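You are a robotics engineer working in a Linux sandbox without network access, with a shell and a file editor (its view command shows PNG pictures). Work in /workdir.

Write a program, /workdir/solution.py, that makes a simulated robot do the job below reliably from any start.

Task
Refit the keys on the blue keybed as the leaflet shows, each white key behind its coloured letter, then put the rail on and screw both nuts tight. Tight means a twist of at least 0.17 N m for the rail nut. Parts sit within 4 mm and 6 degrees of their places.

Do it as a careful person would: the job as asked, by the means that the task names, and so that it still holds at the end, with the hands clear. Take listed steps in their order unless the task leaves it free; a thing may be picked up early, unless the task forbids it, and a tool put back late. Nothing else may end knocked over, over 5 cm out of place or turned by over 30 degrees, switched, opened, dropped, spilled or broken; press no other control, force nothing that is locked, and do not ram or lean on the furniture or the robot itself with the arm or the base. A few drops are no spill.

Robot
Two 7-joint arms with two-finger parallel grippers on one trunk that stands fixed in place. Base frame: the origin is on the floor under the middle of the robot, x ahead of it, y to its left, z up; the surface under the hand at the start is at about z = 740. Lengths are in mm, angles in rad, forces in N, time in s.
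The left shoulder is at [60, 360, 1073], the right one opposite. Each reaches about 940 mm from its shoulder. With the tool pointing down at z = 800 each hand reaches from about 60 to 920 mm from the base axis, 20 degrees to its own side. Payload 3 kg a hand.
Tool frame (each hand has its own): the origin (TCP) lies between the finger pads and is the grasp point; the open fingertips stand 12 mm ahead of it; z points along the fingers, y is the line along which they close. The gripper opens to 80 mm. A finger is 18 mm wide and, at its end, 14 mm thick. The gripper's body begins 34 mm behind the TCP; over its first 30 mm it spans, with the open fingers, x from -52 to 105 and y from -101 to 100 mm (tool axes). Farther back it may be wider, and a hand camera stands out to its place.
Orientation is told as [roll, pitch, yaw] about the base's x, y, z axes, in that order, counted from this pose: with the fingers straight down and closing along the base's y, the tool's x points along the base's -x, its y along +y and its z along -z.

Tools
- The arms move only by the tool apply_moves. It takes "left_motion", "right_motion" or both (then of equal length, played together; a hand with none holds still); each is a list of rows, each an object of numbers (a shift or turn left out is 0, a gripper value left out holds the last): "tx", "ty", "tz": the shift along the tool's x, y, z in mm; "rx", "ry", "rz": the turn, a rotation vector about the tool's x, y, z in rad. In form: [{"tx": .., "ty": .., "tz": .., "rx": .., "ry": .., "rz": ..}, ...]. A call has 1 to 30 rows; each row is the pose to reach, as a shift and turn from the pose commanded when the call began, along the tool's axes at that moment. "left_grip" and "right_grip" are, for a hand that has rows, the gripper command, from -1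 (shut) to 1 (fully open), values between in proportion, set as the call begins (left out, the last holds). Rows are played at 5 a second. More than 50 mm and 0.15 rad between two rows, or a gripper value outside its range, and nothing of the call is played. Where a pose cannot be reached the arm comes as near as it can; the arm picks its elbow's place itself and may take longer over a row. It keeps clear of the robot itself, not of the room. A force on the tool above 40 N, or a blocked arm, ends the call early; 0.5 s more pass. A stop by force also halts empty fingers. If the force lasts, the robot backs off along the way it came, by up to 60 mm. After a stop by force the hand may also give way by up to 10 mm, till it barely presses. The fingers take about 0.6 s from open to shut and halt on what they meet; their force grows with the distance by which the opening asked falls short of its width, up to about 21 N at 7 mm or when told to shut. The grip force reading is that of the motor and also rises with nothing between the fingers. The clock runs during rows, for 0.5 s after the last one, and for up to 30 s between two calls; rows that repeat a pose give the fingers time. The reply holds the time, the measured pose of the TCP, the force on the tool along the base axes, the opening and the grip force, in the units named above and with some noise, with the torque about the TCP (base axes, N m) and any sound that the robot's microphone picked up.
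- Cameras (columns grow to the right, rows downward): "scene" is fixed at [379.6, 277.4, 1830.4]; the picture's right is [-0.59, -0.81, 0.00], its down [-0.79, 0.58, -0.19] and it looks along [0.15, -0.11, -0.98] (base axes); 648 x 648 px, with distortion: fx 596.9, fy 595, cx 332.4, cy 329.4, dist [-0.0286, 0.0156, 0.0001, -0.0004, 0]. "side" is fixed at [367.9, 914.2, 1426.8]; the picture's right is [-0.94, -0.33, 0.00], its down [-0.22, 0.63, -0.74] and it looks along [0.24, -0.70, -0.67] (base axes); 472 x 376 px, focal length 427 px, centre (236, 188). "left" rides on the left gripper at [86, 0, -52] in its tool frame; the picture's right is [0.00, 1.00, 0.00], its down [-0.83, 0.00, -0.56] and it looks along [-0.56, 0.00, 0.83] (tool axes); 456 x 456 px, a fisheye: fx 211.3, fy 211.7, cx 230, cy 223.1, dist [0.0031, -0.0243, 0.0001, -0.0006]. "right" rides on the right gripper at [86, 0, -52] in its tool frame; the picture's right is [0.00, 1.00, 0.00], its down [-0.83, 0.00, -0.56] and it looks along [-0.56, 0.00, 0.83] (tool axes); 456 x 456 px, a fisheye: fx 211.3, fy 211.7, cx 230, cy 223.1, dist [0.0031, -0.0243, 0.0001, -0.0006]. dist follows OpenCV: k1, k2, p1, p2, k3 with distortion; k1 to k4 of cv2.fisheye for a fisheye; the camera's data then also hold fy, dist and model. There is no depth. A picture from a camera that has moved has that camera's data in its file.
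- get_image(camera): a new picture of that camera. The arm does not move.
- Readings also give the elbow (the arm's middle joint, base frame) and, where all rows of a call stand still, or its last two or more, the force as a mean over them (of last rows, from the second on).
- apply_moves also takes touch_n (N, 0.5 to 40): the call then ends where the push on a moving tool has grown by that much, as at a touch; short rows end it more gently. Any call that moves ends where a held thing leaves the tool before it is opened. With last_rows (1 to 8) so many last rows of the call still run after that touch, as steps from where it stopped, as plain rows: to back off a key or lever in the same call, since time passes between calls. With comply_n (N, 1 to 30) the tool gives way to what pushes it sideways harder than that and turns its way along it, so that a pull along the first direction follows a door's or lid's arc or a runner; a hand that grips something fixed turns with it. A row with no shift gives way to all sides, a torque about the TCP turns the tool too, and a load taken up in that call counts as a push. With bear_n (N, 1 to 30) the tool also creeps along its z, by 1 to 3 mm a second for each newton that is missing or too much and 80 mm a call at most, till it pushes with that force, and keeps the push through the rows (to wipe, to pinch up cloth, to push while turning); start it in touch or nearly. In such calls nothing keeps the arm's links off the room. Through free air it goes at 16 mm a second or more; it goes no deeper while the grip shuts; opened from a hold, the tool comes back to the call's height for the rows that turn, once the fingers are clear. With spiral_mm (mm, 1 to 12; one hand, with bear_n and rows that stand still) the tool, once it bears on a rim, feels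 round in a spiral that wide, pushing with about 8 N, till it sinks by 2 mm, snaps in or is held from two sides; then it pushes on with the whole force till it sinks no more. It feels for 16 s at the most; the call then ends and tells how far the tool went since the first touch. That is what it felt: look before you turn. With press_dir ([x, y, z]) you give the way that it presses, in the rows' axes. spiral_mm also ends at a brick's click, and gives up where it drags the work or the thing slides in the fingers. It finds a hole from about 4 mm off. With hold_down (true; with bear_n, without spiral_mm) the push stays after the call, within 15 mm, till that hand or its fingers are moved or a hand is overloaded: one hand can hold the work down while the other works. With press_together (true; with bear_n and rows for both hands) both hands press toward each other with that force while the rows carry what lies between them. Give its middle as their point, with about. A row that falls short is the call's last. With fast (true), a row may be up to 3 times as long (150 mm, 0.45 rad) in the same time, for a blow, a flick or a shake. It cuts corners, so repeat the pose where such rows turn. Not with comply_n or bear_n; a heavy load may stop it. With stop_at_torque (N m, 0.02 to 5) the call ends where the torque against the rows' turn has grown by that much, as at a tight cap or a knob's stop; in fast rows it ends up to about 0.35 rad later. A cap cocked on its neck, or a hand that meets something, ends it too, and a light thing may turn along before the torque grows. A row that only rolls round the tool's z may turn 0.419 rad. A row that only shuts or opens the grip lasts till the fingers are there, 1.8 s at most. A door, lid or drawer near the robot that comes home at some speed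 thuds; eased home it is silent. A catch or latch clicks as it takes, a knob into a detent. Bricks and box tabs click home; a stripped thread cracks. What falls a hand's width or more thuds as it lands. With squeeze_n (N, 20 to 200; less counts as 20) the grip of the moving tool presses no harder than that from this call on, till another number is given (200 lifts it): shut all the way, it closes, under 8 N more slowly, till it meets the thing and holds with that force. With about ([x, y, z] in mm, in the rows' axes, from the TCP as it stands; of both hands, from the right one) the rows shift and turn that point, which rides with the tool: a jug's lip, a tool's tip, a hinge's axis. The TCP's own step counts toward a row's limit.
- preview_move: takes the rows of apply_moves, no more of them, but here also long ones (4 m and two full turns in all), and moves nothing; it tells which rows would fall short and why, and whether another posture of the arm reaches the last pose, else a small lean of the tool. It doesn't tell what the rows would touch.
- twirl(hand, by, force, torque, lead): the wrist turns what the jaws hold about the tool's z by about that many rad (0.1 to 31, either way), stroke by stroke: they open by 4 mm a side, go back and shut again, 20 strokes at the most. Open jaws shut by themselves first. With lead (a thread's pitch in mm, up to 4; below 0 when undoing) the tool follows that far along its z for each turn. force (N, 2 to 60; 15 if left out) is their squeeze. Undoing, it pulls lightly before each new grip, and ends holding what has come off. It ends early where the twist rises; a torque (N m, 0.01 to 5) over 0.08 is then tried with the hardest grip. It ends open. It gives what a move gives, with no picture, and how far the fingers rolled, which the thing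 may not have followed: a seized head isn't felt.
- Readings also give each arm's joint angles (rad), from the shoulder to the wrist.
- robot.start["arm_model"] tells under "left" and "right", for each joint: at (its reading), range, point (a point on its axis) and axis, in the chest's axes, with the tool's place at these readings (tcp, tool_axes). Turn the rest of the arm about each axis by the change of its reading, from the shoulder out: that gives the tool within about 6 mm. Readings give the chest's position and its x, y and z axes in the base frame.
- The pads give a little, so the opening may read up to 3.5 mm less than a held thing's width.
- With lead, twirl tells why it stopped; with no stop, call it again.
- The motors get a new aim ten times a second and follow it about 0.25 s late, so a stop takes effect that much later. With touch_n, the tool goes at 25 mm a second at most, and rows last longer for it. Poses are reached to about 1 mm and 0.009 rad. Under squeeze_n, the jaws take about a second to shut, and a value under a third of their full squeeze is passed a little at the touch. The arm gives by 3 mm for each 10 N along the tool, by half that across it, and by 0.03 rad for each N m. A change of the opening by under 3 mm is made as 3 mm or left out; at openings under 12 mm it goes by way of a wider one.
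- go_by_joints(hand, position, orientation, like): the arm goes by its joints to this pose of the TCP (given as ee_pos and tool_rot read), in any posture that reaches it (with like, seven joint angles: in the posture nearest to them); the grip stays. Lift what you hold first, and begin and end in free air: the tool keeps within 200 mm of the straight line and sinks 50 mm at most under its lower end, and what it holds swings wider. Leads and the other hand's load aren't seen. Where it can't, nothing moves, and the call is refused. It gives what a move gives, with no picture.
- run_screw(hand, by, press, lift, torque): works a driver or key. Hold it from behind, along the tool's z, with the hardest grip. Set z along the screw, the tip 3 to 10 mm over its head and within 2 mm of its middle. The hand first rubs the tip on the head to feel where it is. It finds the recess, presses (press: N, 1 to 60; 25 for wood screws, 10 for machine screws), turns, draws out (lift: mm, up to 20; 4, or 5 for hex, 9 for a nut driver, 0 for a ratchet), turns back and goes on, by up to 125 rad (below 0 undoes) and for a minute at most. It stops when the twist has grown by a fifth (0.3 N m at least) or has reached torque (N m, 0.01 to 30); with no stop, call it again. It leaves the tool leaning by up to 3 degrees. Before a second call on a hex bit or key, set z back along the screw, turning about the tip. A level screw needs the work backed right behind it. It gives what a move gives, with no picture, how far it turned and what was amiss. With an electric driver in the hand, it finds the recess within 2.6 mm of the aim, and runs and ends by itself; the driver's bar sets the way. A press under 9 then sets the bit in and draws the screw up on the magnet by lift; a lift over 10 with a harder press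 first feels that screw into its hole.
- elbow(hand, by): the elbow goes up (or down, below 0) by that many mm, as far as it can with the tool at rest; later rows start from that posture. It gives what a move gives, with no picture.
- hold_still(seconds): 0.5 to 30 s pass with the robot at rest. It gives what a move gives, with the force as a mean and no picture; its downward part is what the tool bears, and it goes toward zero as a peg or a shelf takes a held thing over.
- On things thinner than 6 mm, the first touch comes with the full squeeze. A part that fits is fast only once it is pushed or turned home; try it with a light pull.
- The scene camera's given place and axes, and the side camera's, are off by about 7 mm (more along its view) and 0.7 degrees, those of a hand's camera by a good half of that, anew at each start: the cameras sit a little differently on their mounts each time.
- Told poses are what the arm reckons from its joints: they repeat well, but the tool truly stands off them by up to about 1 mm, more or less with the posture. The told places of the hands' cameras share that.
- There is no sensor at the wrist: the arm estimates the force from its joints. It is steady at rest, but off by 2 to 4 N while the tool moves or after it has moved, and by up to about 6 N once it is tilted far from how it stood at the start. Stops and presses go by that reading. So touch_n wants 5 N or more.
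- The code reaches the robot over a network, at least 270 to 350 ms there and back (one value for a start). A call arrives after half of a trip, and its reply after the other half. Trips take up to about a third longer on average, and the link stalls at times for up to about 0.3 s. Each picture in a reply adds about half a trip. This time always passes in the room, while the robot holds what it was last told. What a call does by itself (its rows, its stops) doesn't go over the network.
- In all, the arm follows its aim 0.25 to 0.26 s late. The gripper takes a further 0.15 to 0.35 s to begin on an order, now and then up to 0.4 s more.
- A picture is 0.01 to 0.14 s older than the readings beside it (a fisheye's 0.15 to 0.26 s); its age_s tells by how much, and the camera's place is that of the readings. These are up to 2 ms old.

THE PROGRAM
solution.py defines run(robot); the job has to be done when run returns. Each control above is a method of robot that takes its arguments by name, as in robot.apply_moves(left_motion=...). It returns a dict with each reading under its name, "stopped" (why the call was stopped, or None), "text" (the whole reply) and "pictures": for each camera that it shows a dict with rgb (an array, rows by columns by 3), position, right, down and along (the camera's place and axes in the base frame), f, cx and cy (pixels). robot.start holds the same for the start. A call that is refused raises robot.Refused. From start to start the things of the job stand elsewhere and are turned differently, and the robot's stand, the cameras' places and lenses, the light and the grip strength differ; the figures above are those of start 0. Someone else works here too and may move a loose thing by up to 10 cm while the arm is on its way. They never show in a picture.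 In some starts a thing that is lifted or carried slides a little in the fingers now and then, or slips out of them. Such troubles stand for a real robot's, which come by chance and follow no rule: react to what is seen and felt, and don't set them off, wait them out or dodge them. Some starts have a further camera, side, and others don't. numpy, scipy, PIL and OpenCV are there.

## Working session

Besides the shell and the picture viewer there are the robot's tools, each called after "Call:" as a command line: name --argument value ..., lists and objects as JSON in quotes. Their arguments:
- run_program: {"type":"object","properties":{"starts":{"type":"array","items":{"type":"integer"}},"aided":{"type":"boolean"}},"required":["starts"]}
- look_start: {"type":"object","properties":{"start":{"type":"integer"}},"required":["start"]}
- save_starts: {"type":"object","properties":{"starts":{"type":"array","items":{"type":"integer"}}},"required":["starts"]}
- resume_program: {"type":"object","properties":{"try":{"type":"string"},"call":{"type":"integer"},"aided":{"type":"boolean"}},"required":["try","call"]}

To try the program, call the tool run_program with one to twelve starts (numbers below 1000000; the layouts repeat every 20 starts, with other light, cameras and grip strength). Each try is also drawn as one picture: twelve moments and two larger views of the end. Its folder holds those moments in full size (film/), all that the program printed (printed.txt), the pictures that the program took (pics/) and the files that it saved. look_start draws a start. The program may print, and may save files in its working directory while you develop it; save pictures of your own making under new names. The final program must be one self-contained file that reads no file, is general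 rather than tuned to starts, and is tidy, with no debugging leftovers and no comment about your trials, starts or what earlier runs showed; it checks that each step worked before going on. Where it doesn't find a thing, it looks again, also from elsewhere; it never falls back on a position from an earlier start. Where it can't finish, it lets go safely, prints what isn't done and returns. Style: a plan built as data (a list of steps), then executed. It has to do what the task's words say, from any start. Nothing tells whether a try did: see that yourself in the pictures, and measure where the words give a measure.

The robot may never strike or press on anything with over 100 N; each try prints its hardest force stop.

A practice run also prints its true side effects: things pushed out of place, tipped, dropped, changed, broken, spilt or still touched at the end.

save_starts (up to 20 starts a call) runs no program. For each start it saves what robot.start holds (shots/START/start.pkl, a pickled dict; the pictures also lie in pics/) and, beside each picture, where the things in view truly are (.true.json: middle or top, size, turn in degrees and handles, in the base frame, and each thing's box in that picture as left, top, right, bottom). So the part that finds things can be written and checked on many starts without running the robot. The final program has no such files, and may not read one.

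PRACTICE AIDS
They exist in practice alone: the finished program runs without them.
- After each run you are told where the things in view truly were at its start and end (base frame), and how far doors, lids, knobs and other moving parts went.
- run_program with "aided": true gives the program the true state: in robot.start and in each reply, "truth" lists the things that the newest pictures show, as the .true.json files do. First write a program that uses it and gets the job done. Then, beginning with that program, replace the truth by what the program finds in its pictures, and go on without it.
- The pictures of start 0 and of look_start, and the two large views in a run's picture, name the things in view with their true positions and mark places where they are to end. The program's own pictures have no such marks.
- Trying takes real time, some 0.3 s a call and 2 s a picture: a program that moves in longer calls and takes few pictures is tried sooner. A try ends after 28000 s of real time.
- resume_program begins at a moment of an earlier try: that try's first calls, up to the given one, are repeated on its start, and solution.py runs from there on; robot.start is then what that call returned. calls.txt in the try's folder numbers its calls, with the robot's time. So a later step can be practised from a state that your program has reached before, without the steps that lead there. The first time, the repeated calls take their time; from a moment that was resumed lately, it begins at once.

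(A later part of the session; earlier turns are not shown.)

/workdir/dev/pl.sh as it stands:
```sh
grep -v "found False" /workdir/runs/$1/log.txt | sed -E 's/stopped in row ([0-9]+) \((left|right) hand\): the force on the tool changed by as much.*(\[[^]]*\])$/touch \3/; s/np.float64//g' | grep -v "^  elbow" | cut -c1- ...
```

```bash
cd /workdir; bash dev/pl.sh 030_start271 "screw the left nut tight 0" 150 | grep -v STOP; for r in 251 261 263 264 273 275 277; do echo -n "$r: "; grep -E "  twirl|^screw|^Done|^Not" runs/030_start$r/log.txt | awk '/^screw/{printf "| "} /twirl/{printf "%s%s/%s ", $3, ($4=="True"?"!":"-"), $6} /Done|Not/{print}'; done; grep -h -A8 "twirl" runs/030_start271/calls.txt | tail -5 | cut -c1-400
```

```text
screw the left nut tight 0 560
  nut True 0.87 [-0.57 -0.14  0.19 -0.01 -0.   -0.  ]
  twirl left 0.23 False 645 19.373 [ 0.3 -0.6 -1.7] [0.17, -0.09, -0.18] []
  nut True 0.94 [-0.22 -1.49 -2.11 -0.   -0.01 -0.  ]
  twirl left 0.23 False 730 19.373 [-0.  -0.7 -2.9] [0.02, 0.18, 0.08] []
  nut True 0.81 [-0.06 -0.72 -5.69  0.03 -0.05  0.02]
  twirl left 0.23 False 783 5.934 [-1.2 -0.2  0.7] [0.09, -0.24, -0.12] []
  nut True 0.84 [-0.32 -0.11 -5.92 -0.   -0.    0.  ]
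  twirl left 0.3 False 811 2.007 [ 0.3 -0.3  0.3] [0.01, 0.17, -0.17] []
  twirl left 0.19 False 842 3.002 [-0.7 -0.2  0.7] [0.24, 0.26, -0.12] []
screw the left nut tight: the nut does not resist enough
screw the left nut tight 1 846
  look again [603.369 215.668 740.622]
  nut True 0.86 [-0.33 -0.21 -5.82  0.01  0.    0.  ]
  twirl left 0.23 False 898 5.114 [-1.6 -1.3  2. ] [-0.05, -0.01, -0.01] []
  nut True 0.77 [-0.49 -0.21 -5.97  0.    0.    0.  ]
  twirl left 0.3 False 922 2.007 [-0.1  0.2 -0.3] [0.29, 0.2, 0.1] []
  twirl left 0.19 True 957 1.693 [-0.1 -0.2  0.7] [0.1, 0.17, -0.14] []
screw the right nut tight 0 957
  nut True 0.8 [ 0.59 -0.18 -0.05  0.    0.    0.  ]
  twirl left 0.23 False 1034 19.722 [-0.4 -0.3 -3.3] [0.18, 0.3, -0.05] []
  nut True 0.77 [ 0.44 -0.39 -3.15  0.01 -0.    0.  ]
  twirl left 0.23 True 1125 18.239 [-0.7 -1.2 -2.5] [0.0, 0.18, -0.1] []
  nut True 0.79 [ 0.2  -1.32 -5.17  0.06 -0.01  0.  ]
  twirl left 0.3 False 1158 2.007 [-0.3 -1.3  0.7] [-0.07, 0.16, -0.09] []
check all parts 0 1158
Done.
251: | 0.23-/19.373 0.23!/18.78 0.3-/2.007 | 0.23-/19.722 0.23!/18.239 0.3-/2.007 Done.
261: | 0.23-/19.199 0.23!/18.605 0.3-/2.007 | 0.23-/19.373 0.23!/18.762 0.3-/2.007 Done.
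263: | 0.23-/19.373 0.23!/18.78 0.3-/2.007 | 0.23-/17.279 0.23-/17.453 0.23!/3.386 0.3-/2.007 Done.
264: | 0.23-/19.373 0.23!/18.78 0.3!/0.384 | 0.23-/17.453 0.23-/17.453 0.23!/3.403 0.3!/0.192 Done.
273: | 0.23-/19.199 0.23!/18.588 0.3-/2.007 | 0.23-/17.279 0.23-/17.279 0.23!/3.648 0.3-/2.007 Done.
275: | 0.23-/19.373 0.23-/18.396 0.23!/0.035 0.3-/2.007 | 0.23-/17.279 0.23-/17.279 0.23!/3.665 0.3-/2.007 Done.
277: | 0.23-/19.373 0.23!/18.448 0.3-/2.007 | 0.23-/17.279 0.23-/17.279 0.23!/3.211 0.3!/1.082 Done.
412 1163.5 s apply_moves
413 1163.8 s get_image
414 1165.7 s apply_moves
415 1166.0 s get_image
416 1170.6 s apply_moves
```

```bash
cd /workdir; for d in runs/02[348]_* runs/030_*; do [ -f $d/log.txt ] || continue; grep -q twirl $d/log.txt || continue; echo -n "${d:5:3}_${d:14} $(grep '  grip' $d/log.txt | tail -1 | awk '{print $2,$3}'): "; grep -E "  twirl|^screw.* [0-9]$|^screw.*[0-9] [0-9]+$" $d/log.txt | awk '/^screw/{printf "| "} /twirl/{if($6<17||$4=="True")printf "%s%s%.1f ", $3, ($4=="True"?"!":"-"), $6}'; echo; done | sort -k3 -n
```

```text
023_203 22.2 21.1: | 0.23!18.8 0.3!1.0 | 0.23!3.4 0.3-2.0 
030_264 22.2 22.1: | 0.23!18.8 0.3!0.4 | 0.23!3.4 0.3!0.2 
028_249 23.2 23.2: | 0.23!19.0 0.3-2.0 | 0.23!18.2 0.3-2.0 
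030_277 22.0 23.6: | 0.23!18.4 0.3-2.0 | 0.23!3.2 0.3!1.1 
024_239 22.1 24.8: | 0.23!18.5 0.3-2.0 | 0.23!18.2 0.3-2.0 
030_263 22.1 25.0: | 0.23!18.8 0.3-2.0 | 0.23!3.4 0.3-2.0 
024_235 23.4 25.7: | 0.23!18.8 0.3-2.0 | 0.23!3.7 0.3!1.7 
028_256 22.1 26.2: | 0.23!18.2 0.3-2.0 | 0.23!18.5 0.3!1.1 
024_234 22.7 26.9: | 0.23!0.2 0.3-2.0 | 0.23!3.4 0.3-2.0 
024_224 22.2 27.5: | 0.23-4.0 0.3-2.0 0.19!0.4 | 0.23!3.4 0.3-2.0 
030_273 23.0 28.5: | 0.23!18.6 0.3-2.0 | 0.23!3.6 0.3-2.0 
028_248 22.0 28.7: | 0.23!18.6 0.3-2.0 | 0.23!3.4 0.3-2.0 
023_213 22.9 28.8: | 0.23!18.6 0.3-2.0 | 0.23!4.0 0.3-2.0 
024_225 22.1 30.7: | 0.23!18.1 0.3-2.0 | 0.23!3.7 0.3-2.0 
024_222 22.6 30.8: | 0.23!19.0 0.3-2.0 | 0.23!3.1 0.3-2.0 
023_201 22.6 32.7: | 0.23!18.6 0.3-2.0 | 0.23!2.4 0.3-2.0 
023_207 21.9 33.0: | 0.23!19.2 0.3-2.0 | 0.23!18.5 0.3-2.0 
030_251 23.5 33.7: | 0.23!18.8 0.3-2.0 | 0.23!18.2 0.3-2.0 
024_237 21.8 33.9: | 0.23!18.7 0.3!0.2 | 0.23!3.7 0.3-2.0 
028_253 22.7 35.8: | 0.23!18.6 0.3-2.0 | 0.23!3.7 0.3!1.6 
030_261 22.0 36.0: | 0.23!18.6 0.3-2.0 | 0.23!18.8 0.3-2.0 
028_252 22.0 38.1: | 0.23!3.7 0.3-2.0 | 0.23!2.2 0.3!1.0 
030_271 23.4 39.5: | 0.23-5.9 0.3-2.0 0.19-3.0 | 0.23-5.1 0.3-2.0 0.19!1.7 | 0.23!18.2 0.3-2.0 
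023_206 22.1 40.3: | 0.23!19.1 0.3-2.0 | 0.23!18.8 0.3-2.0 
030_275 21.9 40.3: | 0.23!0.0 0.3-2.0 | 0.23!3.7 0.3-2.0 
028_247 22.4 41.2: | 0.23!18.7 0.3!0.0 | 0.23!18.5 0.3-2.0 
024_220 21.8 42.0: | 0.23!18.0 0.3-2.0 | 0.23!19.0 0.3!0.0 
028_258 21.8 42.4: | 0.23!18.5 0.3-2.0 | 0.23!18.2 0.3-2.0 
023_210 22.0 42.7: | 0.23!18.5 0.3-2.0 | 0.23!18.7 0.3-2.0 
```

```bash
cd /workdir; ls; wc -l src/*.py; cat build.py; cat /tmp/ed.py; free -m; nproc
```

```text
build.py
dev
pics
runs
shots
solution.py
src
src_011
src_013
src_019
src_021
src_023
src_024
src_028
src_030
start0
v
    49 src/a_head.py
   259 src/b_shapes.py
   305 src/c_vision.py
   253 src/d_bench.py
   361 src/e_arm.py
   691 src/f_job.py
  1918 total
import sys, glob, re
final = 'final' in sys.argv
src = ''.join(open(f).read() for f in sorted(glob.glob('/workdir/src/*.py')))
if final:
    src = ''.join(l for l in src.splitlines(True) if not l.rstrip().endswith('#D'))
    src = re.sub(r'\n{4,}', '\n\n\n', src)
open('/workdir/dev/sol.py', 'w').write(src)
for extra in sys.argv[1:]:
    if extra.endswith('.py'): src += open(extra).read()
if not final: src += open('/workdir/dev/recorder.py').read()
if 'lib' not in sys.argv: open('/workdir/solution.py', 'w').write(src.rstrip() + '\n')
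print(len(src.splitlines()), 'lines')
import re
def sub(f,a,b,n=1):
    s=open(f).read(); assert s.count(a)>=1,(f,a); assert n!=1 or s.count(a)==1,('many',f,a); open(f,'w').write(s.replace(a,b))
               total        used        free      shared  buff/cache   available
Mem:            3984         357        3650          13         201        3627
Swap:              0           0           0
2
```

```bash
cd /workdir; cat src/a_head.py src/b_shapes.py
```

```text
"""Refit an octave of keys on the keybed, put the rail on and screw both nuts tight.

Every part is a small model of convex bodies. It is found in the pictures by its colours, and its
pose is then fitted to the edges that the hand cameras see. Lengths are in mm, angles in rad.
"""
import functools
import itertools
from collections import namedtuple

import cv2
import numpy as np
from scipy import ndimage
from scipy.spatial import ConvexHull
from scipy.spatial.transform import Rotation


# ---------------------------------------------------------------- poses

def pose(x=0.0, y=0.0, z=0.0, rx=0.0, ry=0.0, rz=0.0):
    """A 4 x 4 pose from a shift and a rotation vector."""
    matrix = np.eye(4)
    matrix[:3, :3] = cv2.Rodrigues(np.array([rx, ry, rz], float))[0]
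    matrix[:3, 3] = x, y, z
    return matrix


def offset(start, end):
    """Shift and rotation vector that lead from one pose to another, along the axes of the first."""
    step = np.linalg.inv(start) @ end
    return np.r_[step[:3, 3], Rotation.from_matrix(step[:3, :3]).as_rotvec()]


def carry(matrix, points):
    return np.asarray(points, float) @ matrix[:3, :3].T + matrix[:3, 3]


def heading(matrix):
    """The turn of a pose about the vertical, read from its y axis."""
    return np.arctan2(-matrix[0, 1], matrix[1, 1])


def unit(vectors):
    return vectors / (np.linalg.norm(vectors, axis=-1, keepdims=True) + 1e-12)


def grid(*axes):
    return np.array(list(itertools.product(*axes)), float)


# ---------------------------------------------------------------- the parts' shapes

# A paint is a band of tints (log red / green, log green / blue) from its palest to its fullest look,
# with the band's half width and the least and most brightness.
PAINTS = {
    'white': ((0.00, 0.03), (0.06, 0.17), 0.09, 115, 999), 'black': ((0.01, 0.07), (0.07, 0.23), 0.11, 0, 125),
    'bed': ((-0.12, -0.07), (-0.28, -0.28), 0.11, 15, 190), 'felt': ((0.50, 0.00), (1.20, 0.15), 0.22, 10, 160),
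    'rail': ((0.23, 0.22), (0.36, 0.40), 0.14, 12, 135), 'brass': ((0.15, 0.78), (0.32, 1.90), 0.21, 12, 999),
    'mat': ((-0.13, 0.27), (-0.32, 0.45), 0.12, 25, 180), 'wood': ((0.20, 0.40), (0.32, 0.62), 0.11, 70, 999),
    'red': ((0.44, 0.14), (1.40, 0.30), 0.15, 30, 190), 'orange': ((0.19, 0.31), (0.85, 1.00), 0.11, 50, 999),
    'yellow': ((0.05, 0.42), (0.25, 1.50), 0.11, 60, 999), 'green': ((-0.13, 0.27), (-0.80, 0.85), 0.12, 30, 999),
    'teal': ((-0.20, 0.10), (-1.10, 0.08), 0.12, 35, 999), 'blue': ((-0.09, -0.09), (-0.60, -0.65), 0.12, 30, 999),
    'purple': ((0.14, -0.12), (0.45, -0.70), 0.12, 30, 999), 'pink': ((0.17, 0.00), (0.58, -0.06), 0.11, 95, 999),
    'dark': ((0.00, 0.00), (0.10, 0.30), 3.00, 0, 150),
}
SLACK = {'white': 1.9, 'rail': 1.9, 'brass': 1.9}  # for paints that shade or glare change most
USUAL_COLOURS = {'mat': (85, 100, 74), 'wood': (188, 148, 92)}  # pictures are balanced to show these


class Body:
    """A convex body of one paint. Cameras find it by the rim of its top face or by its outline."""

    def __init__(self, corners, paint=None, seen_by=None):
        self.corners, self.paint, self.seen_by = np.array(corners, float), paint, seen_by
        hull = ConvexHull(self.corners)
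        self.planes = np.unique(hull.equations.round(5), axis=0)
        self.flat = np.ptp(self.corners[:, 2]) < 0.5
        self.volume = hull.volume
        rows, skin = [], [self.corners]
        for face, (triangle, neighbours) in enumerate(zip(hull.simplices, hull.neighbors)):
            for opposite, other in enumerate(neighbours):
                normals = hull.equations[[face, other], :3]
                start, end = self.corners[np.delete(triangle, opposite)]
                length = np.linalg.norm(end - start)
                if other > face and normals[0] @ normals[1] < 0.9999 and length > 1:
                    count = round(np.sqrt(length) / 1.25)
                    rows += [[start + (end - start) * (i + 0.5) / count, (end - start) / count, *normals]
                             for i in range(count)]
                    skin.append(np.linspace(start, end, int(length / 9) + 2)[1:-1])
        self.edges = np.array(rows)  # the middle of a piece of edge, the piece, and the normals of its two faces
        self.skin = np.vstack(skin)
        self.core = self.skin - np.clip(self.skin - self.corners.mean(axis=0), -4.5, 4.5)

    def hides(self, eye, points):
        """Which lines of sight from the eye to the points pass through the body."""
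        near = self.planes[:, :3] @ eye + self.planes[:, 3] + 0.3
        far = points @ self.planes[:, :3].T + self.planes[:, 3] + 0.3
        cut = near / (near - far + 1e-9)
        enter = np.where(near > 0, np.where(far < 0, cut, 2), 0).max(axis=1)
        leave = np.where((near <= 0) & (far > 0), cut, 1).min(axis=1)
        return enter < leave


def outside(planes, points):
    """How far points lie outside a convex body; below zero within it."""
    return (points @ planes[:, :3].T + planes[:, 3]).max(axis=-1)


def block(x, y, z, paint=None, seen_by=None):
    return Body(grid(x, y, z), paint, seen_by)


def disc(x, y, radius, z, paint=None, seen_by=None, sides=16):
    turns = np.arange(sides) * 2 * np.pi / sides
    return Body([(x + radius * np.cos(t), y + radius * np.sin(t), h) for t in turns for h in z], paint, seen_by)


def around(middle, size):
    return middle - size / 2, middle + size / 2


class Shape:
    """Bodies in a frame whose origin lies in the middle of the part's underside."""

    def __init__(self, kind, bodies):
        self.kind, self.bodies = kind, bodies
        self.sweep = {'nut': 0.01, 'rail': np.pi}.get(kind, 2 * np.pi)  # a further turn shows nothing new
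        self.solid = [body for body in bodies if not body.flat]
        self.plain = self.solid if kind in ('black', 'nut') else []  # where these overlap in a picture, no edge shows
        self.corners = np.vstack([body.corners for body in bodies])
        self.middle = (self.corners.min(axis=0) + self.corners.max(axis=0)) / 2
        self.skin = np.vstack([body.skin for body in self.solid])
        self.core = np.vstack([body.core for body in self.solid if body.volume > 1000])  # a stud fills a nut's boss
        edges, owners = [], []
        for body in bodies:
            if body.seen_by:
                beyond = body.edges[:, 0] + 0.1 * (body.edges[:, 2] + body.edges[:, 3])
                joined = np.zeros(len(beyond), bool)
                for other in self.solid:
                    if other is not body and other.paint == body.paint:
                        joined |= outside(other.planes, beyond) < 0.15
                edges += list(body.edges[~joined])
                owners += [body] * int((~joined).sum())
        self.edges = np.array(edges)
        self.paints = np.array([body.paint for body in owners])
        self.by_top = np.array([body.seen_by == 'top' for body in owners])
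        self.on_flat = np.array([body.flat for body in owners])


PIN_X = [-86.95 + 14.1 * i for i in range(5)] + [-16.79 + 13.43 * i for i in range(7)] + [82.25]
WHITE_NOTES = {'C': (0, 'red'), 'D': (2, 'orange'), 'E': (4, 'yellow'), 'F': (5, 'green'),
               'G': (7, 'teal'), 'A': (9, 'blue'), 'B': (11, 'purple'), 'high C': (12, 'pink')}
DOTS = [paint for _, paint in WHITE_NOTES.values()]
BLACK_NOTES = {'C sharp': 1, 'D sharp': 3, 'F sharp': 6, 'G sharp': 8, 'A sharp': 10}
LETTER_X = {note: (i - 3.5) * 23.5 for i, note in enumerate(WHITE_NOTES)}
STUD_X, STUD_Y, STUD_TOP, RAIL_TOP, POST_TOP, KEY_REST = 108.0, 82.0, 83.0, 71.0, 59.0, 27.0
KEY_HEIGHT, THREAD_LENGTH, THREAD_PITCH = 20.0, 6.0, 1.0


def bed_shape():
    bodies = [block((-119.5, 119.5), (-107.5, 107.5), (6, 18.7), 'bed', 'top'),
              block((-97, 97), (-80.1, -68.2), (19.6, 19.8), 'felt', 'top'),
              block((-97, 97), (87, 96.6), (18.7, 27), 'felt')]
    bodies += [disc(LETTER_X[note], -96.2, 8.2, (18.7, 18.8), paint, 'top', 12)
               for note, (_, paint) in WHITE_NOTES.items()]
    for i, x in enumerate(PIN_X):
        y = 9.8 if i in BLACK_NOTES.values() else -18.2
        bodies += [block(around(x, 11), around(y, 9), (18.7, KEY_REST), 'felt', 'outline'),
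                   block(around(x, 2.5), around(y, 2.5), (KEY_REST, 41)),
                   block(around(x, 2.5), around(STUD_Y, 2.5), (18.7, 46))]
    for x in (-STUD_X, STUD_X):
        bodies += [block(around(x, 20), around(STUD_Y, 40), (18.7, POST_TOP), 'bed', 'top'),
                   disc(x, STUD_Y, 3, (POST_TOP, STUD_TOP), sides=6)]
    return Shape('bed', bodies)


def white_shape(note):
    pin, paint = WHITE_NOTES[note]
    tail = PIN_X[pin] - LETTER_X[note]
    width = 22.5 if pin == 12 else 13.1 if pin < 5 else 12.4
    return Shape('white', [block(around(tail, width), (-40, 90), (0, 20), 'white', 'top'),
                           block(around(0, 22.5), (-90, -40), (0, 20), 'white', 'top'),
                           disc(0, -73, 8.1, (20, 20.1), paint, 'top'),
                           block(around(tail, 4), around(75, 7), (20, 20.1), 'dark', 'top')])


def black_shape():
    front = np.vstack([grid((-6, 6), (-64, 23), (0, 20)), grid((-4.7, 4.7), (-57, 22.9), (30.6,))])
    shape = Shape('black', [Body(front, 'black', 'outline'), block((-6, 6), (23, 64), (0, 20), 'black', 'outline'),
                            block(around(0, 4), around(49, 7), (20, 20.1), 'dark', 'top')])
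    shape.paints[shape.edges[:, 0, 1] < -63] = 'dark'  # the glossy front mirrors what lies before it
    return shape


def rail_shape():
    return Shape('rail', [block((-16, 16), (-120, 120), (0, 12), 'rail', 'outline')]
                 + [disc(0, y, 3.8, (12, 12.1), 'dark', 'top', 12) for y in (-STUD_X, STUD_X)])


def nut_shape():
    return Shape('nut', [disc(0, 0, 12.3, (5.5, 14), 'brass', 'outline', 24),
                         disc(0, 0, 7, (0, 5.5), 'brass', 'outline'), disc(0, 0, 3, (14, 14.1), 'dark', 'top', 10)])


def leaflet_shape():
    """An A3 board that leans back on its stand, away from the middle of its foot along x."""
    board = carry(pose(ry=-np.pi / 3), grid((0, 297), (-210, 210), (-1, 0)))
    return Shape('leaflet', [Body(board, 'white', 'outline'), Body(np.vstack([board, board * (1, 1, 0)]))])


@functools.lru_cache
def finger_shape(opening):
    """Both fingers in the tool's frame."""
    bodies = []
    for side in (-1, 1):
        inner = opening / 2
        bodies += [block((-9, 9), side * (inner + np.array([0, 14])), (-10, 12)),
                   Body(np.vstack([grid((-10, 10), side * (inner + np.array([0, 15])), (-10,)),
                                   grid((-11, 11), side * (inner + np.array([4, 30])), (-26, -36))]))]
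    return Shape('fingers', bodies)


@functools.lru_cache
def hand_shape(opening):
    """Fingers, gripper body, camera and wrist in the tool's frame."""
    return Shape('hand', finger_shape(opening).bodies + [block((-52, 52), (-101, 101), (-100, -34)),
                                                         block((52, 105), (-35, 35), (-100, -34)),
                                                         block((-55, 55), (-55, 55), (-260, -100))])


class Thing:
    """A shape at a pose in the base frame. Parts that sit on the bed ride with it."""

    def __init__(self, shape, place):
        self.shape, self.place, self.riders = shape, place, []
        self.match = self.evidence = 0.0

    @property
    def middle(self):
        return carry(self.place, self.shape.middle)

    def members(self):
        """Its own shape and those of its riders, each with its pose in the base frame."""
        return [(self.shape, self.place)] + [(shape, self.place @ seat) for shape, seat in self.riders]

    def skin(self):
        return np.vstack([carry(place, shape.skin) for shape, place in self.members()])


def twins(shape, place):
    """The poses in which a part looks and fits the same."""
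    count = {'nut': 12, 'rail': 2}.get(shape.kind, 1)
    return [place @ pose(rz=2 * np.pi * i / count) for i in range(count)]


class Solids:
    """The bodies of some things in the base frame, to test for room."""

    def __init__(self, things):
        self.bodies = [(body.planes @ np.linalg.inv(place), carry(place, body.skin))
                       for thing in things for shape, place in thing.members() for body in shape.solid]
        self.low = np.array([skin.min(axis=0) for _, skin in self.bodies])
        self.high = np.array([skin.max(axis=0) for _, skin in self.bodies])

    def near(self, low, high, within):
        apart = np.maximum(self.low - high, low - self.high).max(axis=1)
        return [self.bodies[i] for i in np.flatnonzero(apart < within)]

    def distance(self, points, within=25.0):
        rooms = [outside(planes, points) for planes, _ in self.near(points.min(axis=0), points.max(axis=0), within)]
        return np.min(rooms + [np.full(len(points), within)], axis=0)

    def gap(self, thing, within=20.0):
        """The least room between a thing and these bodies, below zero where they overlap."""
        other = Solids([thing])
        for (planes, skin), low, high in zip(other.bodies, other.low, other.high):
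            for own_planes, own_skin in self.near(low, high, max(within, 0)):
                within = min(within, outside(own_planes, skin).min(), outside(planes, own_skin).min())
        return within

    def lift(self, points, margin):
        """By how much the points have to rise, to be over all of these bodies by a margin."""
        needs = [-np.inf]
        for (planes, _), low, high in zip(self.bodies, self.low - margin, self.high + margin):
            over = points[((points[:, :2] > low[:2]) & (points[:, :2] < high[:2])).all(axis=1)]
            upward = planes[:, 2] > -1e-6
            slope = np.where(upward, np.maximum(planes[:, 2], 1e-6), planes[:, 2])
            ways = (margin - over @ planes[:, :3].T - planes[:, 3]) / slope
            top, bottom = ways[:, upward].min(axis=1), ways[:, ~upward].max(axis=1)
            needs.append(top[top > bottom].max(initial=-np.inf))
        return max(needs)


BED, BLACK, RAIL, NUT, LEAFLET = bed_shape(), black_shape(), rail_shape(), nut_shape(), leaflet_shape()
NUT_OVER = pose(z=19.5, ry=np.pi)  # turns a nut over about the middle of its disc
SWEPT = Shape('swept', [disc(0, 0, 114, (-100, -34), sides=24)])  # the room that a twirling hand takes

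# Each part's shape and its seat in the bed's frame: x runs up the scale, y to the back.
# A nut's seat is where it rests before it is screwed down.
Part = namedtuple('Part', 'shape seat')
PARTS = {
    **{note: Part(white_shape(note), pose(LETTER_X[note], 6.8, KEY_REST)) for note in WHITE_NOTES},
    **{note: Part(BLACK, pose(PIN_X[pin], 32.8, KEY_REST)) for note, pin in BLACK_NOTES.items()},
    'rail': Part(RAIL, pose(0, STUD_Y, POST_TOP, rz=np.pi / 2)),
    'left nut': Part(NUT, pose(-STUD_X, STUD_Y, RAIL_TOP + THREAD_LENGTH)),
    'right nut': Part(NUT, pose(STUD_X, STUD_Y, RAIL_TOP + THREAD_LENGTH)),
}
```

```bash
cd /workdir; cat src/c_vision.py
```

```text
# ---------------------------------------------------------------- seeing

SIGHT = 375.0  # beyond this a hand camera shows too little of an edge
Marks = namedtuple('Marks', 'points pixels normals scale weights paints by_top')


def sample(image, pixels):
    return np.float32(cv2.remap(image, np.ascontiguousarray(pixels, np.float32), None, cv2.INTER_LINEAR))


def likeness(rgb, paint, slack=1.0):
    """How well colours agree with a paint, from 0 to 1. Slack allows for deep shade and glare."""
    pale, full, width, dark, bright = PAINTS[paint]
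    width, dark, bright = width * slack, dark / slack, bright * np.sqrt(slack)
    band = np.subtract(full, pale)
    tint = -np.diff(np.log(rgb + 6), axis=-1) - pale
    off = ((tint - np.clip(tint @ band / (band @ band), 0, 1)[..., None] * band) ** 2).sum(axis=-1) / width ** 2
    level = rgb.mean(axis=-1) + 1
    agree = 1 / ((1 + off ** 3) * (1 + (dark / level) ** 6) * (1 + (level / bright) ** 6))
    return np.maximum(agree, 1 / (1 + (level / 45) ** 4)) if paint == 'black' else agree


class Camera:
    """What is known of a camera's colours and of the way that it sits on its mount."""

    def __init__(self):
        self.gain, self.error = np.ones(3, np.float32), np.zeros(6)
        self.doubt = np.r_[[3.0] * 3, [0.007] * 3]

    def balance(self, views):
        """Take the brightness and the colour cast out of its pictures, going by the mats and the table."""
        views = [view for view in views if view.camera is self]
        for _ in range(2):
            colours = np.vstack([view.rgb[30:-130:3, 60:-60:3].reshape(-1, 3) for view in views])
            patches = {paint: colours[likeness(colours, paint) > 0.3] for paint in USUAL_COLOURS}
            gains = [USUAL_COLOURS[paint] / np.median(patch, axis=0) for paint, patch in patches.items() if len(patch)]
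            gain = np.float32(np.mean(gains or [1], axis=0))
            self.gain *= gain
            for view in views:
                view.rgb, view.maps = view.rgb * gain, {}


class View:
    def __init__(self, picture, camera, tool=None, opening=0.0):
        self.camera, self.tool, self.jitter, self.maps = camera, tool, np.zeros(6), {}
        self.rgb = picture['rgb'] * camera.gain
        self.told = np.eye(4)
        left, _, right = np.linalg.svd(np.array([picture['right'], picture['down'], picture['along']], float).T)
        self.told[:3, :3], self.told[:3, 3] = left @ right, picture['position']
        self.focal = np.array([picture['f'], picture.get('fy', picture['f'])])
        self.centre = np.array([picture['cx'], picture['cy']])
        self.dist = np.array(picture.get('dist', np.zeros(5)), float)
        self.fisheye = picture.get('model') == 'fisheye'
        self.fingers = [] if tool is None else [(finger_shape(round(opening)), tool)]

    @property
    def place(self):
        return self.told @ pose(*(self.camera.error + self.jitter))

    def lens(self, rays):
        radius = np.hypot(rays[..., 0], rays[..., 1]) + 1e-9
        k = self.dist
        if self.fisheye:
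            bent = np.minimum(np.arctan2(radius, rays[..., 2]), 1.4)
            bent = bent * np.polyval([k[3], k[2], k[1], k[0], 1], bent ** 2)
        else:
            bent = np.minimum(radius / np.maximum(rays[..., 2], 1), 1.5)
            bent = bent * np.polyval([k[4], k[1], k[0], 1], bent ** 2)
        return self.centre + self.focal * rays[..., :2] * (bent / radius)[..., None]

    def project(self, points):
        return self.lens(carry(np.linalg.inv(self.place), points))

    def slopes(self, points):
        """How far each point moves in the picture for each mm along the base axes (n x 2 x 3)."""
        return (self.project(points[:, None] + 0.05 * np.eye(3)) - self.project(points)[:, None]).swapaxes(1, 2) / 0.05

    def shows(self, points, things=()):
        """Which points lie in the picture and are hidden neither by the hand nor by the things."""
        pixels, eye = self.project(points), self.place[:3, 3]
        size = np.array(self.rgb.shape[1::-1])
        shown = ((pixels > 4) & (pixels < size - 5)).all(axis=1)
        if self.tool is not None:
            rays = (points - eye) @ self.tool[:3, :3]
            shown &= np.linalg.norm(pixels - size / 2, axis=1) < size[0] / 2 - 7
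            shown &= np.arctan2(-rays[:, 0], rays[:, 2]) < 1.34
        for shape, place in self.fingers + [member for thing in things for member in thing.members()]:
            inward = np.linalg.inv(place)
            for body in shape.solid:
                if body.volume > 250:  # a pin is too thin to hide anything
                    shown[shown] = ~body.hides(carry(inward, eye), carry(inward, points[shown]))
        return shown

    def paint_map(self, paint):
        """How well each pixel agrees with a paint, from 0 to 255."""
        if paint not in self.maps:
            self.maps[paint] = np.uint8(255 * likeness(cv2.GaussianBlur(self.rgb, (0, 0), 0.8), paint) + 0.5)
        return self.maps[paint]

    def covered(self, paint, things):
        """The pixels at which these things show a paint."""
        mask = np.zeros(self.rgb.shape[:2], np.uint8)
        for shape, place in (member for thing in things for member in thing.members()):
            for body in (body for body in shape.bodies if body.paint == paint):
                pixels, along = np.int32(self.project(carry(place, body.skin)).round()), body.skin[:, 1]
                for y in np.arange(along.min(), along.max(), 10):
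                    cv2.fillConvexPoly(mask, cv2.convexHull(pixels[np.abs(along - y - 5) < 15]), 1)
        return cv2.dilate(mask, np.ones((3, 3)))

    def marks(self, thing, others):
        """The points on a thing's edges that this picture should show, with their outward normals."""
        parts, eye = [], self.place[:3, 3]
        for shape, place in thing.members():
            edges = shape.edges @ place[:3, :3].T
            edges[:, 0] += place[:3, 3]
            facing = np.einsum('nfk,nk->nf', edges[:, 2:], unit(eye - edges[:, 0]))
            upward = np.where(shape.on_flat[:, None], shape.edges[:, 2:, 2], edges[:, 2:, 2]) > 0.72
            inner = np.where(shape.by_top[:, None], upward, facing > 0)
            use = (inner.sum(axis=1) == 1) & ((facing * inner).sum(axis=1) > 0.12 * shape.by_top)
            outward = np.einsum('nfk,nf->nk', edges[:, 2:], np.where(shape.by_top[:, None], ~inner, True) * 1.0)
            behind = edges[:, 0] + unit(outward) + 60 * unit(edges[:, 0] - eye)
            for body in shape.plain:
                use &= shape.by_top | ~body.hides(*(carry(np.linalg.inv(place), end) for end in (eye, behind)))
            parts.append((edges[use, 0], edges[use, 1], outward[use], shape.paints[use], shape.by_top[use]))
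        points, along, outward, paints, by_top = map(np.concatenate, zip(*parts))
        shown = np.linalg.norm(points - eye, axis=1) < (SIGHT if self.fisheye else np.inf)
        shown[shown] = self.shows(points[shown], [thing] + [other for other in others if other is not thing])
        points, slopes = points[shown], self.slopes(points[shown])
        along, outward = (np.einsum('nij,nj->ni', slopes, way[shown]) for way in (along, outward))
        normals = unit(along[:, ::-1] * [1, -1])
        normals *= np.sign((normals * outward).sum(axis=1))[:, None]
        scale = np.maximum(1, 0.6 * self.focal[0] / np.linalg.norm(points - eye, axis=1))
        weights = np.minimum(1, np.linalg.norm(along, axis=1) / 5)
        return Marks(points, self.project(points), normals, scale, weights, paints[shown], by_top[shown])

    def find_edges(self, marks, reach):
        """For each mark the pixel of the nearest fitting edge along its normal, and how sure that is."""
        steps = np.arange(-reach - 3, reach + 3.1, 0.5)
        across = marks.normals * marks.scale[:, None]
        line = marks.pixels[:, None] + across[:, None] * steps[:, None]
        colours = np.mean([sample(self.rgb, line + k * across[:, None, ::-1] * [1, -1]) for k in (-1, 0, 1)], axis=0)
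        slope = np.linalg.norm(ndimage.gaussian_filter1d(colours, 1.2, axis=1, order=1), axis=2)
        colours = ndimage.uniform_filter1d(colours, 3, axis=1)
        agree, allow = np.zeros((2,) + colours.shape[:2])
        for paint in set(marks.paints):
            own = marks.paints == paint
            agree[own], allow[own] = (likeness(colours[own], paint, slack) for slack in (1, SLACK.get(paint, 1)))
            if paint == 'black':  # under glare
                allow[own] = np.maximum(allow[own], likeness(colours[own], 'white'))
        inside, outside, middle = np.s_[:, 1:-9], np.s_[:, 9:-1], np.s_[:, 5:-5]
        level = np.log(colours.mean(axis=2) + 10)
        lighter_inside = np.where(np.isin(marks.paints, ('black', 'dark')), -1, marks.by_top)[:, None]
        shading = np.clip(4 * lighter_inside * (level[:, 2:-8] - level[:, 8:-2]), 0, 1)
        contrast = np.clip(4 * np.abs(np.log((colours[:, 2:-8] + 10) / (colours[:, 8:-2] + 10))).max(axis=2), 0, 1)
        worth = np.max([agree[inside] - agree[outside], agree[inside] * shading,
                        0.5 * (allow[inside] - agree[outside]) * contrast], axis=0)
        before, peak, after = slope[:, 4:-6], slope[middle], slope[:, 6:-4]
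        worth *= (peak >= before) & (peak > after)
        worth *= peak / (peak + 1.0)
        rows = np.arange(len(worth))
        best = rows, (worth / (1 + (steps[5:-5] / reach) ** 2)).argmax(axis=1)
        bend = np.minimum(before[best] - 2 * peak[best] + after[best], -1e-6)
        found = steps[5:-5][best[1]] + np.clip(0.25 * (before[best] - after[best]) / bend, -0.25, 0.25)
        return marks.pixels + across * found[:, None], np.clip((worth[best] - 0.1) / 0.3, 0, 1)


def levers(slopes, points, place):
    """How the pixels follow a shift and turn along the axes of a pose, from their slopes in the base frame."""
    arms = (points - place[:3, 3]).reshape(slopes.shape[:1] + (1,) * (slopes.ndim - 2) + (3,))
    return np.concatenate([slopes @ place[:3, :3], np.cross(arms, slopes) @ place[:3, :3]], axis=-1)


def snap(thing, views, others, doubt):
    """Coarse fit: try many poses within the doubt, and keep the one that has the paint inside the edges."""
    random = np.random.default_rng(0)
    for shrink, gap in ((1.0, 3.5), (0.5, 2.5), (0.25, 2.0)):
        tries = random.normal(size=(700, 6)) * doubt * shrink * random.uniform(0.3, 1, (700, 1))
        tries[0] = 0
        score = np.zeros(len(tries))
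        for view in views:
            marks = view.marks(thing, others)
            moves = levers(view.slopes(marks.points), marks.points, thing.place)
            for paint in set(marks.paints):
                pick = np.flatnonzero(marks.paints == paint)
                pick = pick[::1 + len(pick) // 80]
                pixels = marks.pixels[pick] + (moves[pick] @ tries.T).transpose(2, 0, 1)
                across = marks.normals[pick] * marks.scale[pick, None] * gap
                image = view.paint_map(paint)
                score += (sample(image, pixels - across) - sample(image, pixels + across)).sum(axis=1)
        thing.place = thing.place @ pose(*tries[score.argmax()])


def fit(things, views, others, doubts, jitter=False, calibrate=False, reaches=(4, 2.5, 1.5)):
    """Fine fit: move the things, within their doubts, till their edges lie on those in the pictures.

    With jitter each picture may be a little off its told place; with calibrate the cameras' mounts
    are fitted too. Each thing's match becomes the share of its edges that were found in place,
    and its evidence the amount by which these outweigh the others.
    """
    cameras = list({view.camera: None for view in views})
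    unknowns = things + views + cameras
    columns = {unknown: slice(6 * i, 6 * i + 6) for i, unknown in enumerate(unknowns)}
    sigma = np.concatenate(list(doubts) + [np.r_[[0.3] * 3, [0.001] * 3] * jitter] * len(views)
                           + [camera.doubt * calibrate for camera in cameras])
    starts = [thing.place for thing in things] + [view.jitter for view in views] + [c.error for c in cameras]
    change = np.zeros(len(sigma))
    for reach in reaches:
        seen = [(thing, view, view.marks(thing, things + others)) for thing in things for view in views]
        seen = [(thing, view, marks, carry(np.linalg.inv(thing.place), marks.points), *view.find_edges(marks, reach))
                for thing, view, marks in seen if len(marks.points)]
        for _ in range(3):
            normal, gradient = np.eye(len(sigma)), change.copy()
            hits = {thing: np.zeros(2) for thing in things}
            for thing, view, marks, own, found, sure in seen:
                points = carry(thing.place, own)
                across = marks.normals / marks.scale[:, None]
                miss = ((view.project(points) - found) * across).sum(axis=1)
                slopes = np.einsum('ni,nij->nj', across, view.slopes(points))
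                by_camera = -levers(slopes, points, view.place)
                where = np.r_[columns[thing], columns[view], columns[view.camera]]
                rows = np.hstack([levers(slopes, points, thing.place), by_camera, by_camera]) * sigma[where]
                weight = marks.weights * sure / (1 + (miss / (0.5 * reach)) ** 2) ** 2 / 0.5 ** 2
                normal[np.ix_(where, where)] += rows.T @ (rows * weight[:, None])
                gradient[where] += rows.T @ (weight * miss)
                hits[thing] += marks.weights @ (sure * (np.abs(miss) < 1.0)), marks.weights.sum()
            change -= np.linalg.solve(normal, gradient)
            for unknown, start in zip(unknowns, starts):
                step = (change * sigma)[columns[unknown]]
                if unknown in things:
                    unknown.place = start @ pose(*step)
                elif unknown in views:
                    unknown.jitter = start + step
                else:
                    unknown.error = start + step
    for thing in things:
        found, sought = hits[thing]
        thing.match, thing.evidence = found / (sought + 1), found - sought / 2


class TopView:
    """The pictures laid onto level planes, to look for parts by the paints that known things do not explain."""
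    CELL = 2.5

    def __init__(self, views, low, high, known=()):
        self.views, self.known, self.looks, self.maps = views, known, {}, {}
        self.xs, self.ys = (np.arange(a, b, self.CELL) for a, b in zip(low, high))

    def paint_map(self, paint, height):
        height = 5 * round(height / 5)
        if height not in self.looks:
            points = np.stack(np.meshgrid(self.xs, self.ys, [height]), axis=-1)[:, :, 0]
            self.looks[height] = []
            for view in self.views:
                rays = view.place[:3, 3] - points
                weight = unit(rays)[..., 2] ** 6 / np.abs(rays[..., 2]) ** 2
                shown = unit(rays)[..., 2] > 0.45
                shown[shown] = view.shows(points[shown])
                self.looks[height].append((view, np.float32(view.project(points)), np.float32(weight * shown)))
        if (paint, height) not in self.maps:
            looks = self.looks[height]
            total = sum(weight * sample(view.paint_map(paint) * (1 - view.covered(paint, self.known)), pixels)
                        for view, pixels, weight in looks)
            self.maps[paint, height] = total / (255 * sum(look[2] for look in looks) + 1e-12)
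        return self.maps[paint, height]

    def paint_at(self, paint, points):
        cells = (points[None, :, :2] - (self.xs[0], self.ys[0])) / self.CELL
        return sample(self.paint_map(paint, points[0, 2]), cells)[0]

    def stencils(self, members, turn):
        """For each paint that shows from above: its height and a filter that answers to it."""
        tops = [(body, carry(pose(rz=turn) @ place, body.corners)) for shape, place in members for body in shape.bodies
                if body.paint not in (None, 'dark') and (not body.flat or place[2, 2] > 0.7)]
        tops.sort(key=lambda top: top[1][:, 2].max())
        half = int(max(np.abs(corners[:, :2]).max() for _, corners in tops) / self.CELL) + 6
        canvas = np.zeros((2 * (2 * half + 1),) * 2, np.uint8)
        heights = {}
        for body, corners in tops:
            heights.setdefault(body.paint, corners[:, 2].max())
            outline = cv2.convexHull(np.int32((corners[:, :2] * 2 / self.CELL + 2 * half + 0.5) * 16))
            cv2.fillConvexPoly(canvas, outline, list(heights).index(body.paint) + 1, shift=4)
        for number, (paint, height) in enumerate(heights.items(), 1):
            inside = cv2.resize(np.float32(canvas == number), None, fx=0.5, fy=0.5, interpolation=cv2.INTER_AREA)
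            ring = cv2.dilate(inside, np.ones((11, 11))) - cv2.dilate(inside, np.ones((3, 3)))
            if paint in DOTS:
                ring *= cv2.resize(np.float32(canvas > 0), None, fx=0.5, fy=0.5, interpolation=cv2.INTER_AREA)
            if inside.any():
                yield paint, height, inside / inside.sum() - ring / ring.sum()

    def search(self, thing, count):
        """The likeliest poses of a thing that is slid and turned on the level at which it lies."""
        rest = pose(*-thing.place[:2, 3]) @ thing.place
        members = [(shape, pose(*-thing.place[:2, 3]) @ place) for shape, place in thing.members()]
        turns = np.arange(0, thing.shape.sweep if abs(rest[2, 2]) > 0.99 else 2 * np.pi, np.pi / 36)
        scores = np.array([np.mean([np.sqrt(np.maximum(cv2.filter2D(self.paint_map(paint, height), -1, stencil), 0))
                                    for paint, height, stencil in self.stencils(members, turn)], axis=0) ** 2
                           for turn in turns])
        best = scores.max(axis=0)
        peaks = np.argwhere((best == ndimage.maximum_filter(best, 13)) & (best > 0.1))
        peaks = sorted(map(tuple, peaks), key=lambda peak: -best[peak])[:count]
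        self.last = [best[p] for p in peaks]  #D
        return [pose(self.xs[column], self.ys[row], rz=turns[scores[:, row, column].argmax()]) @ rest
                for row, column in peaks]
```

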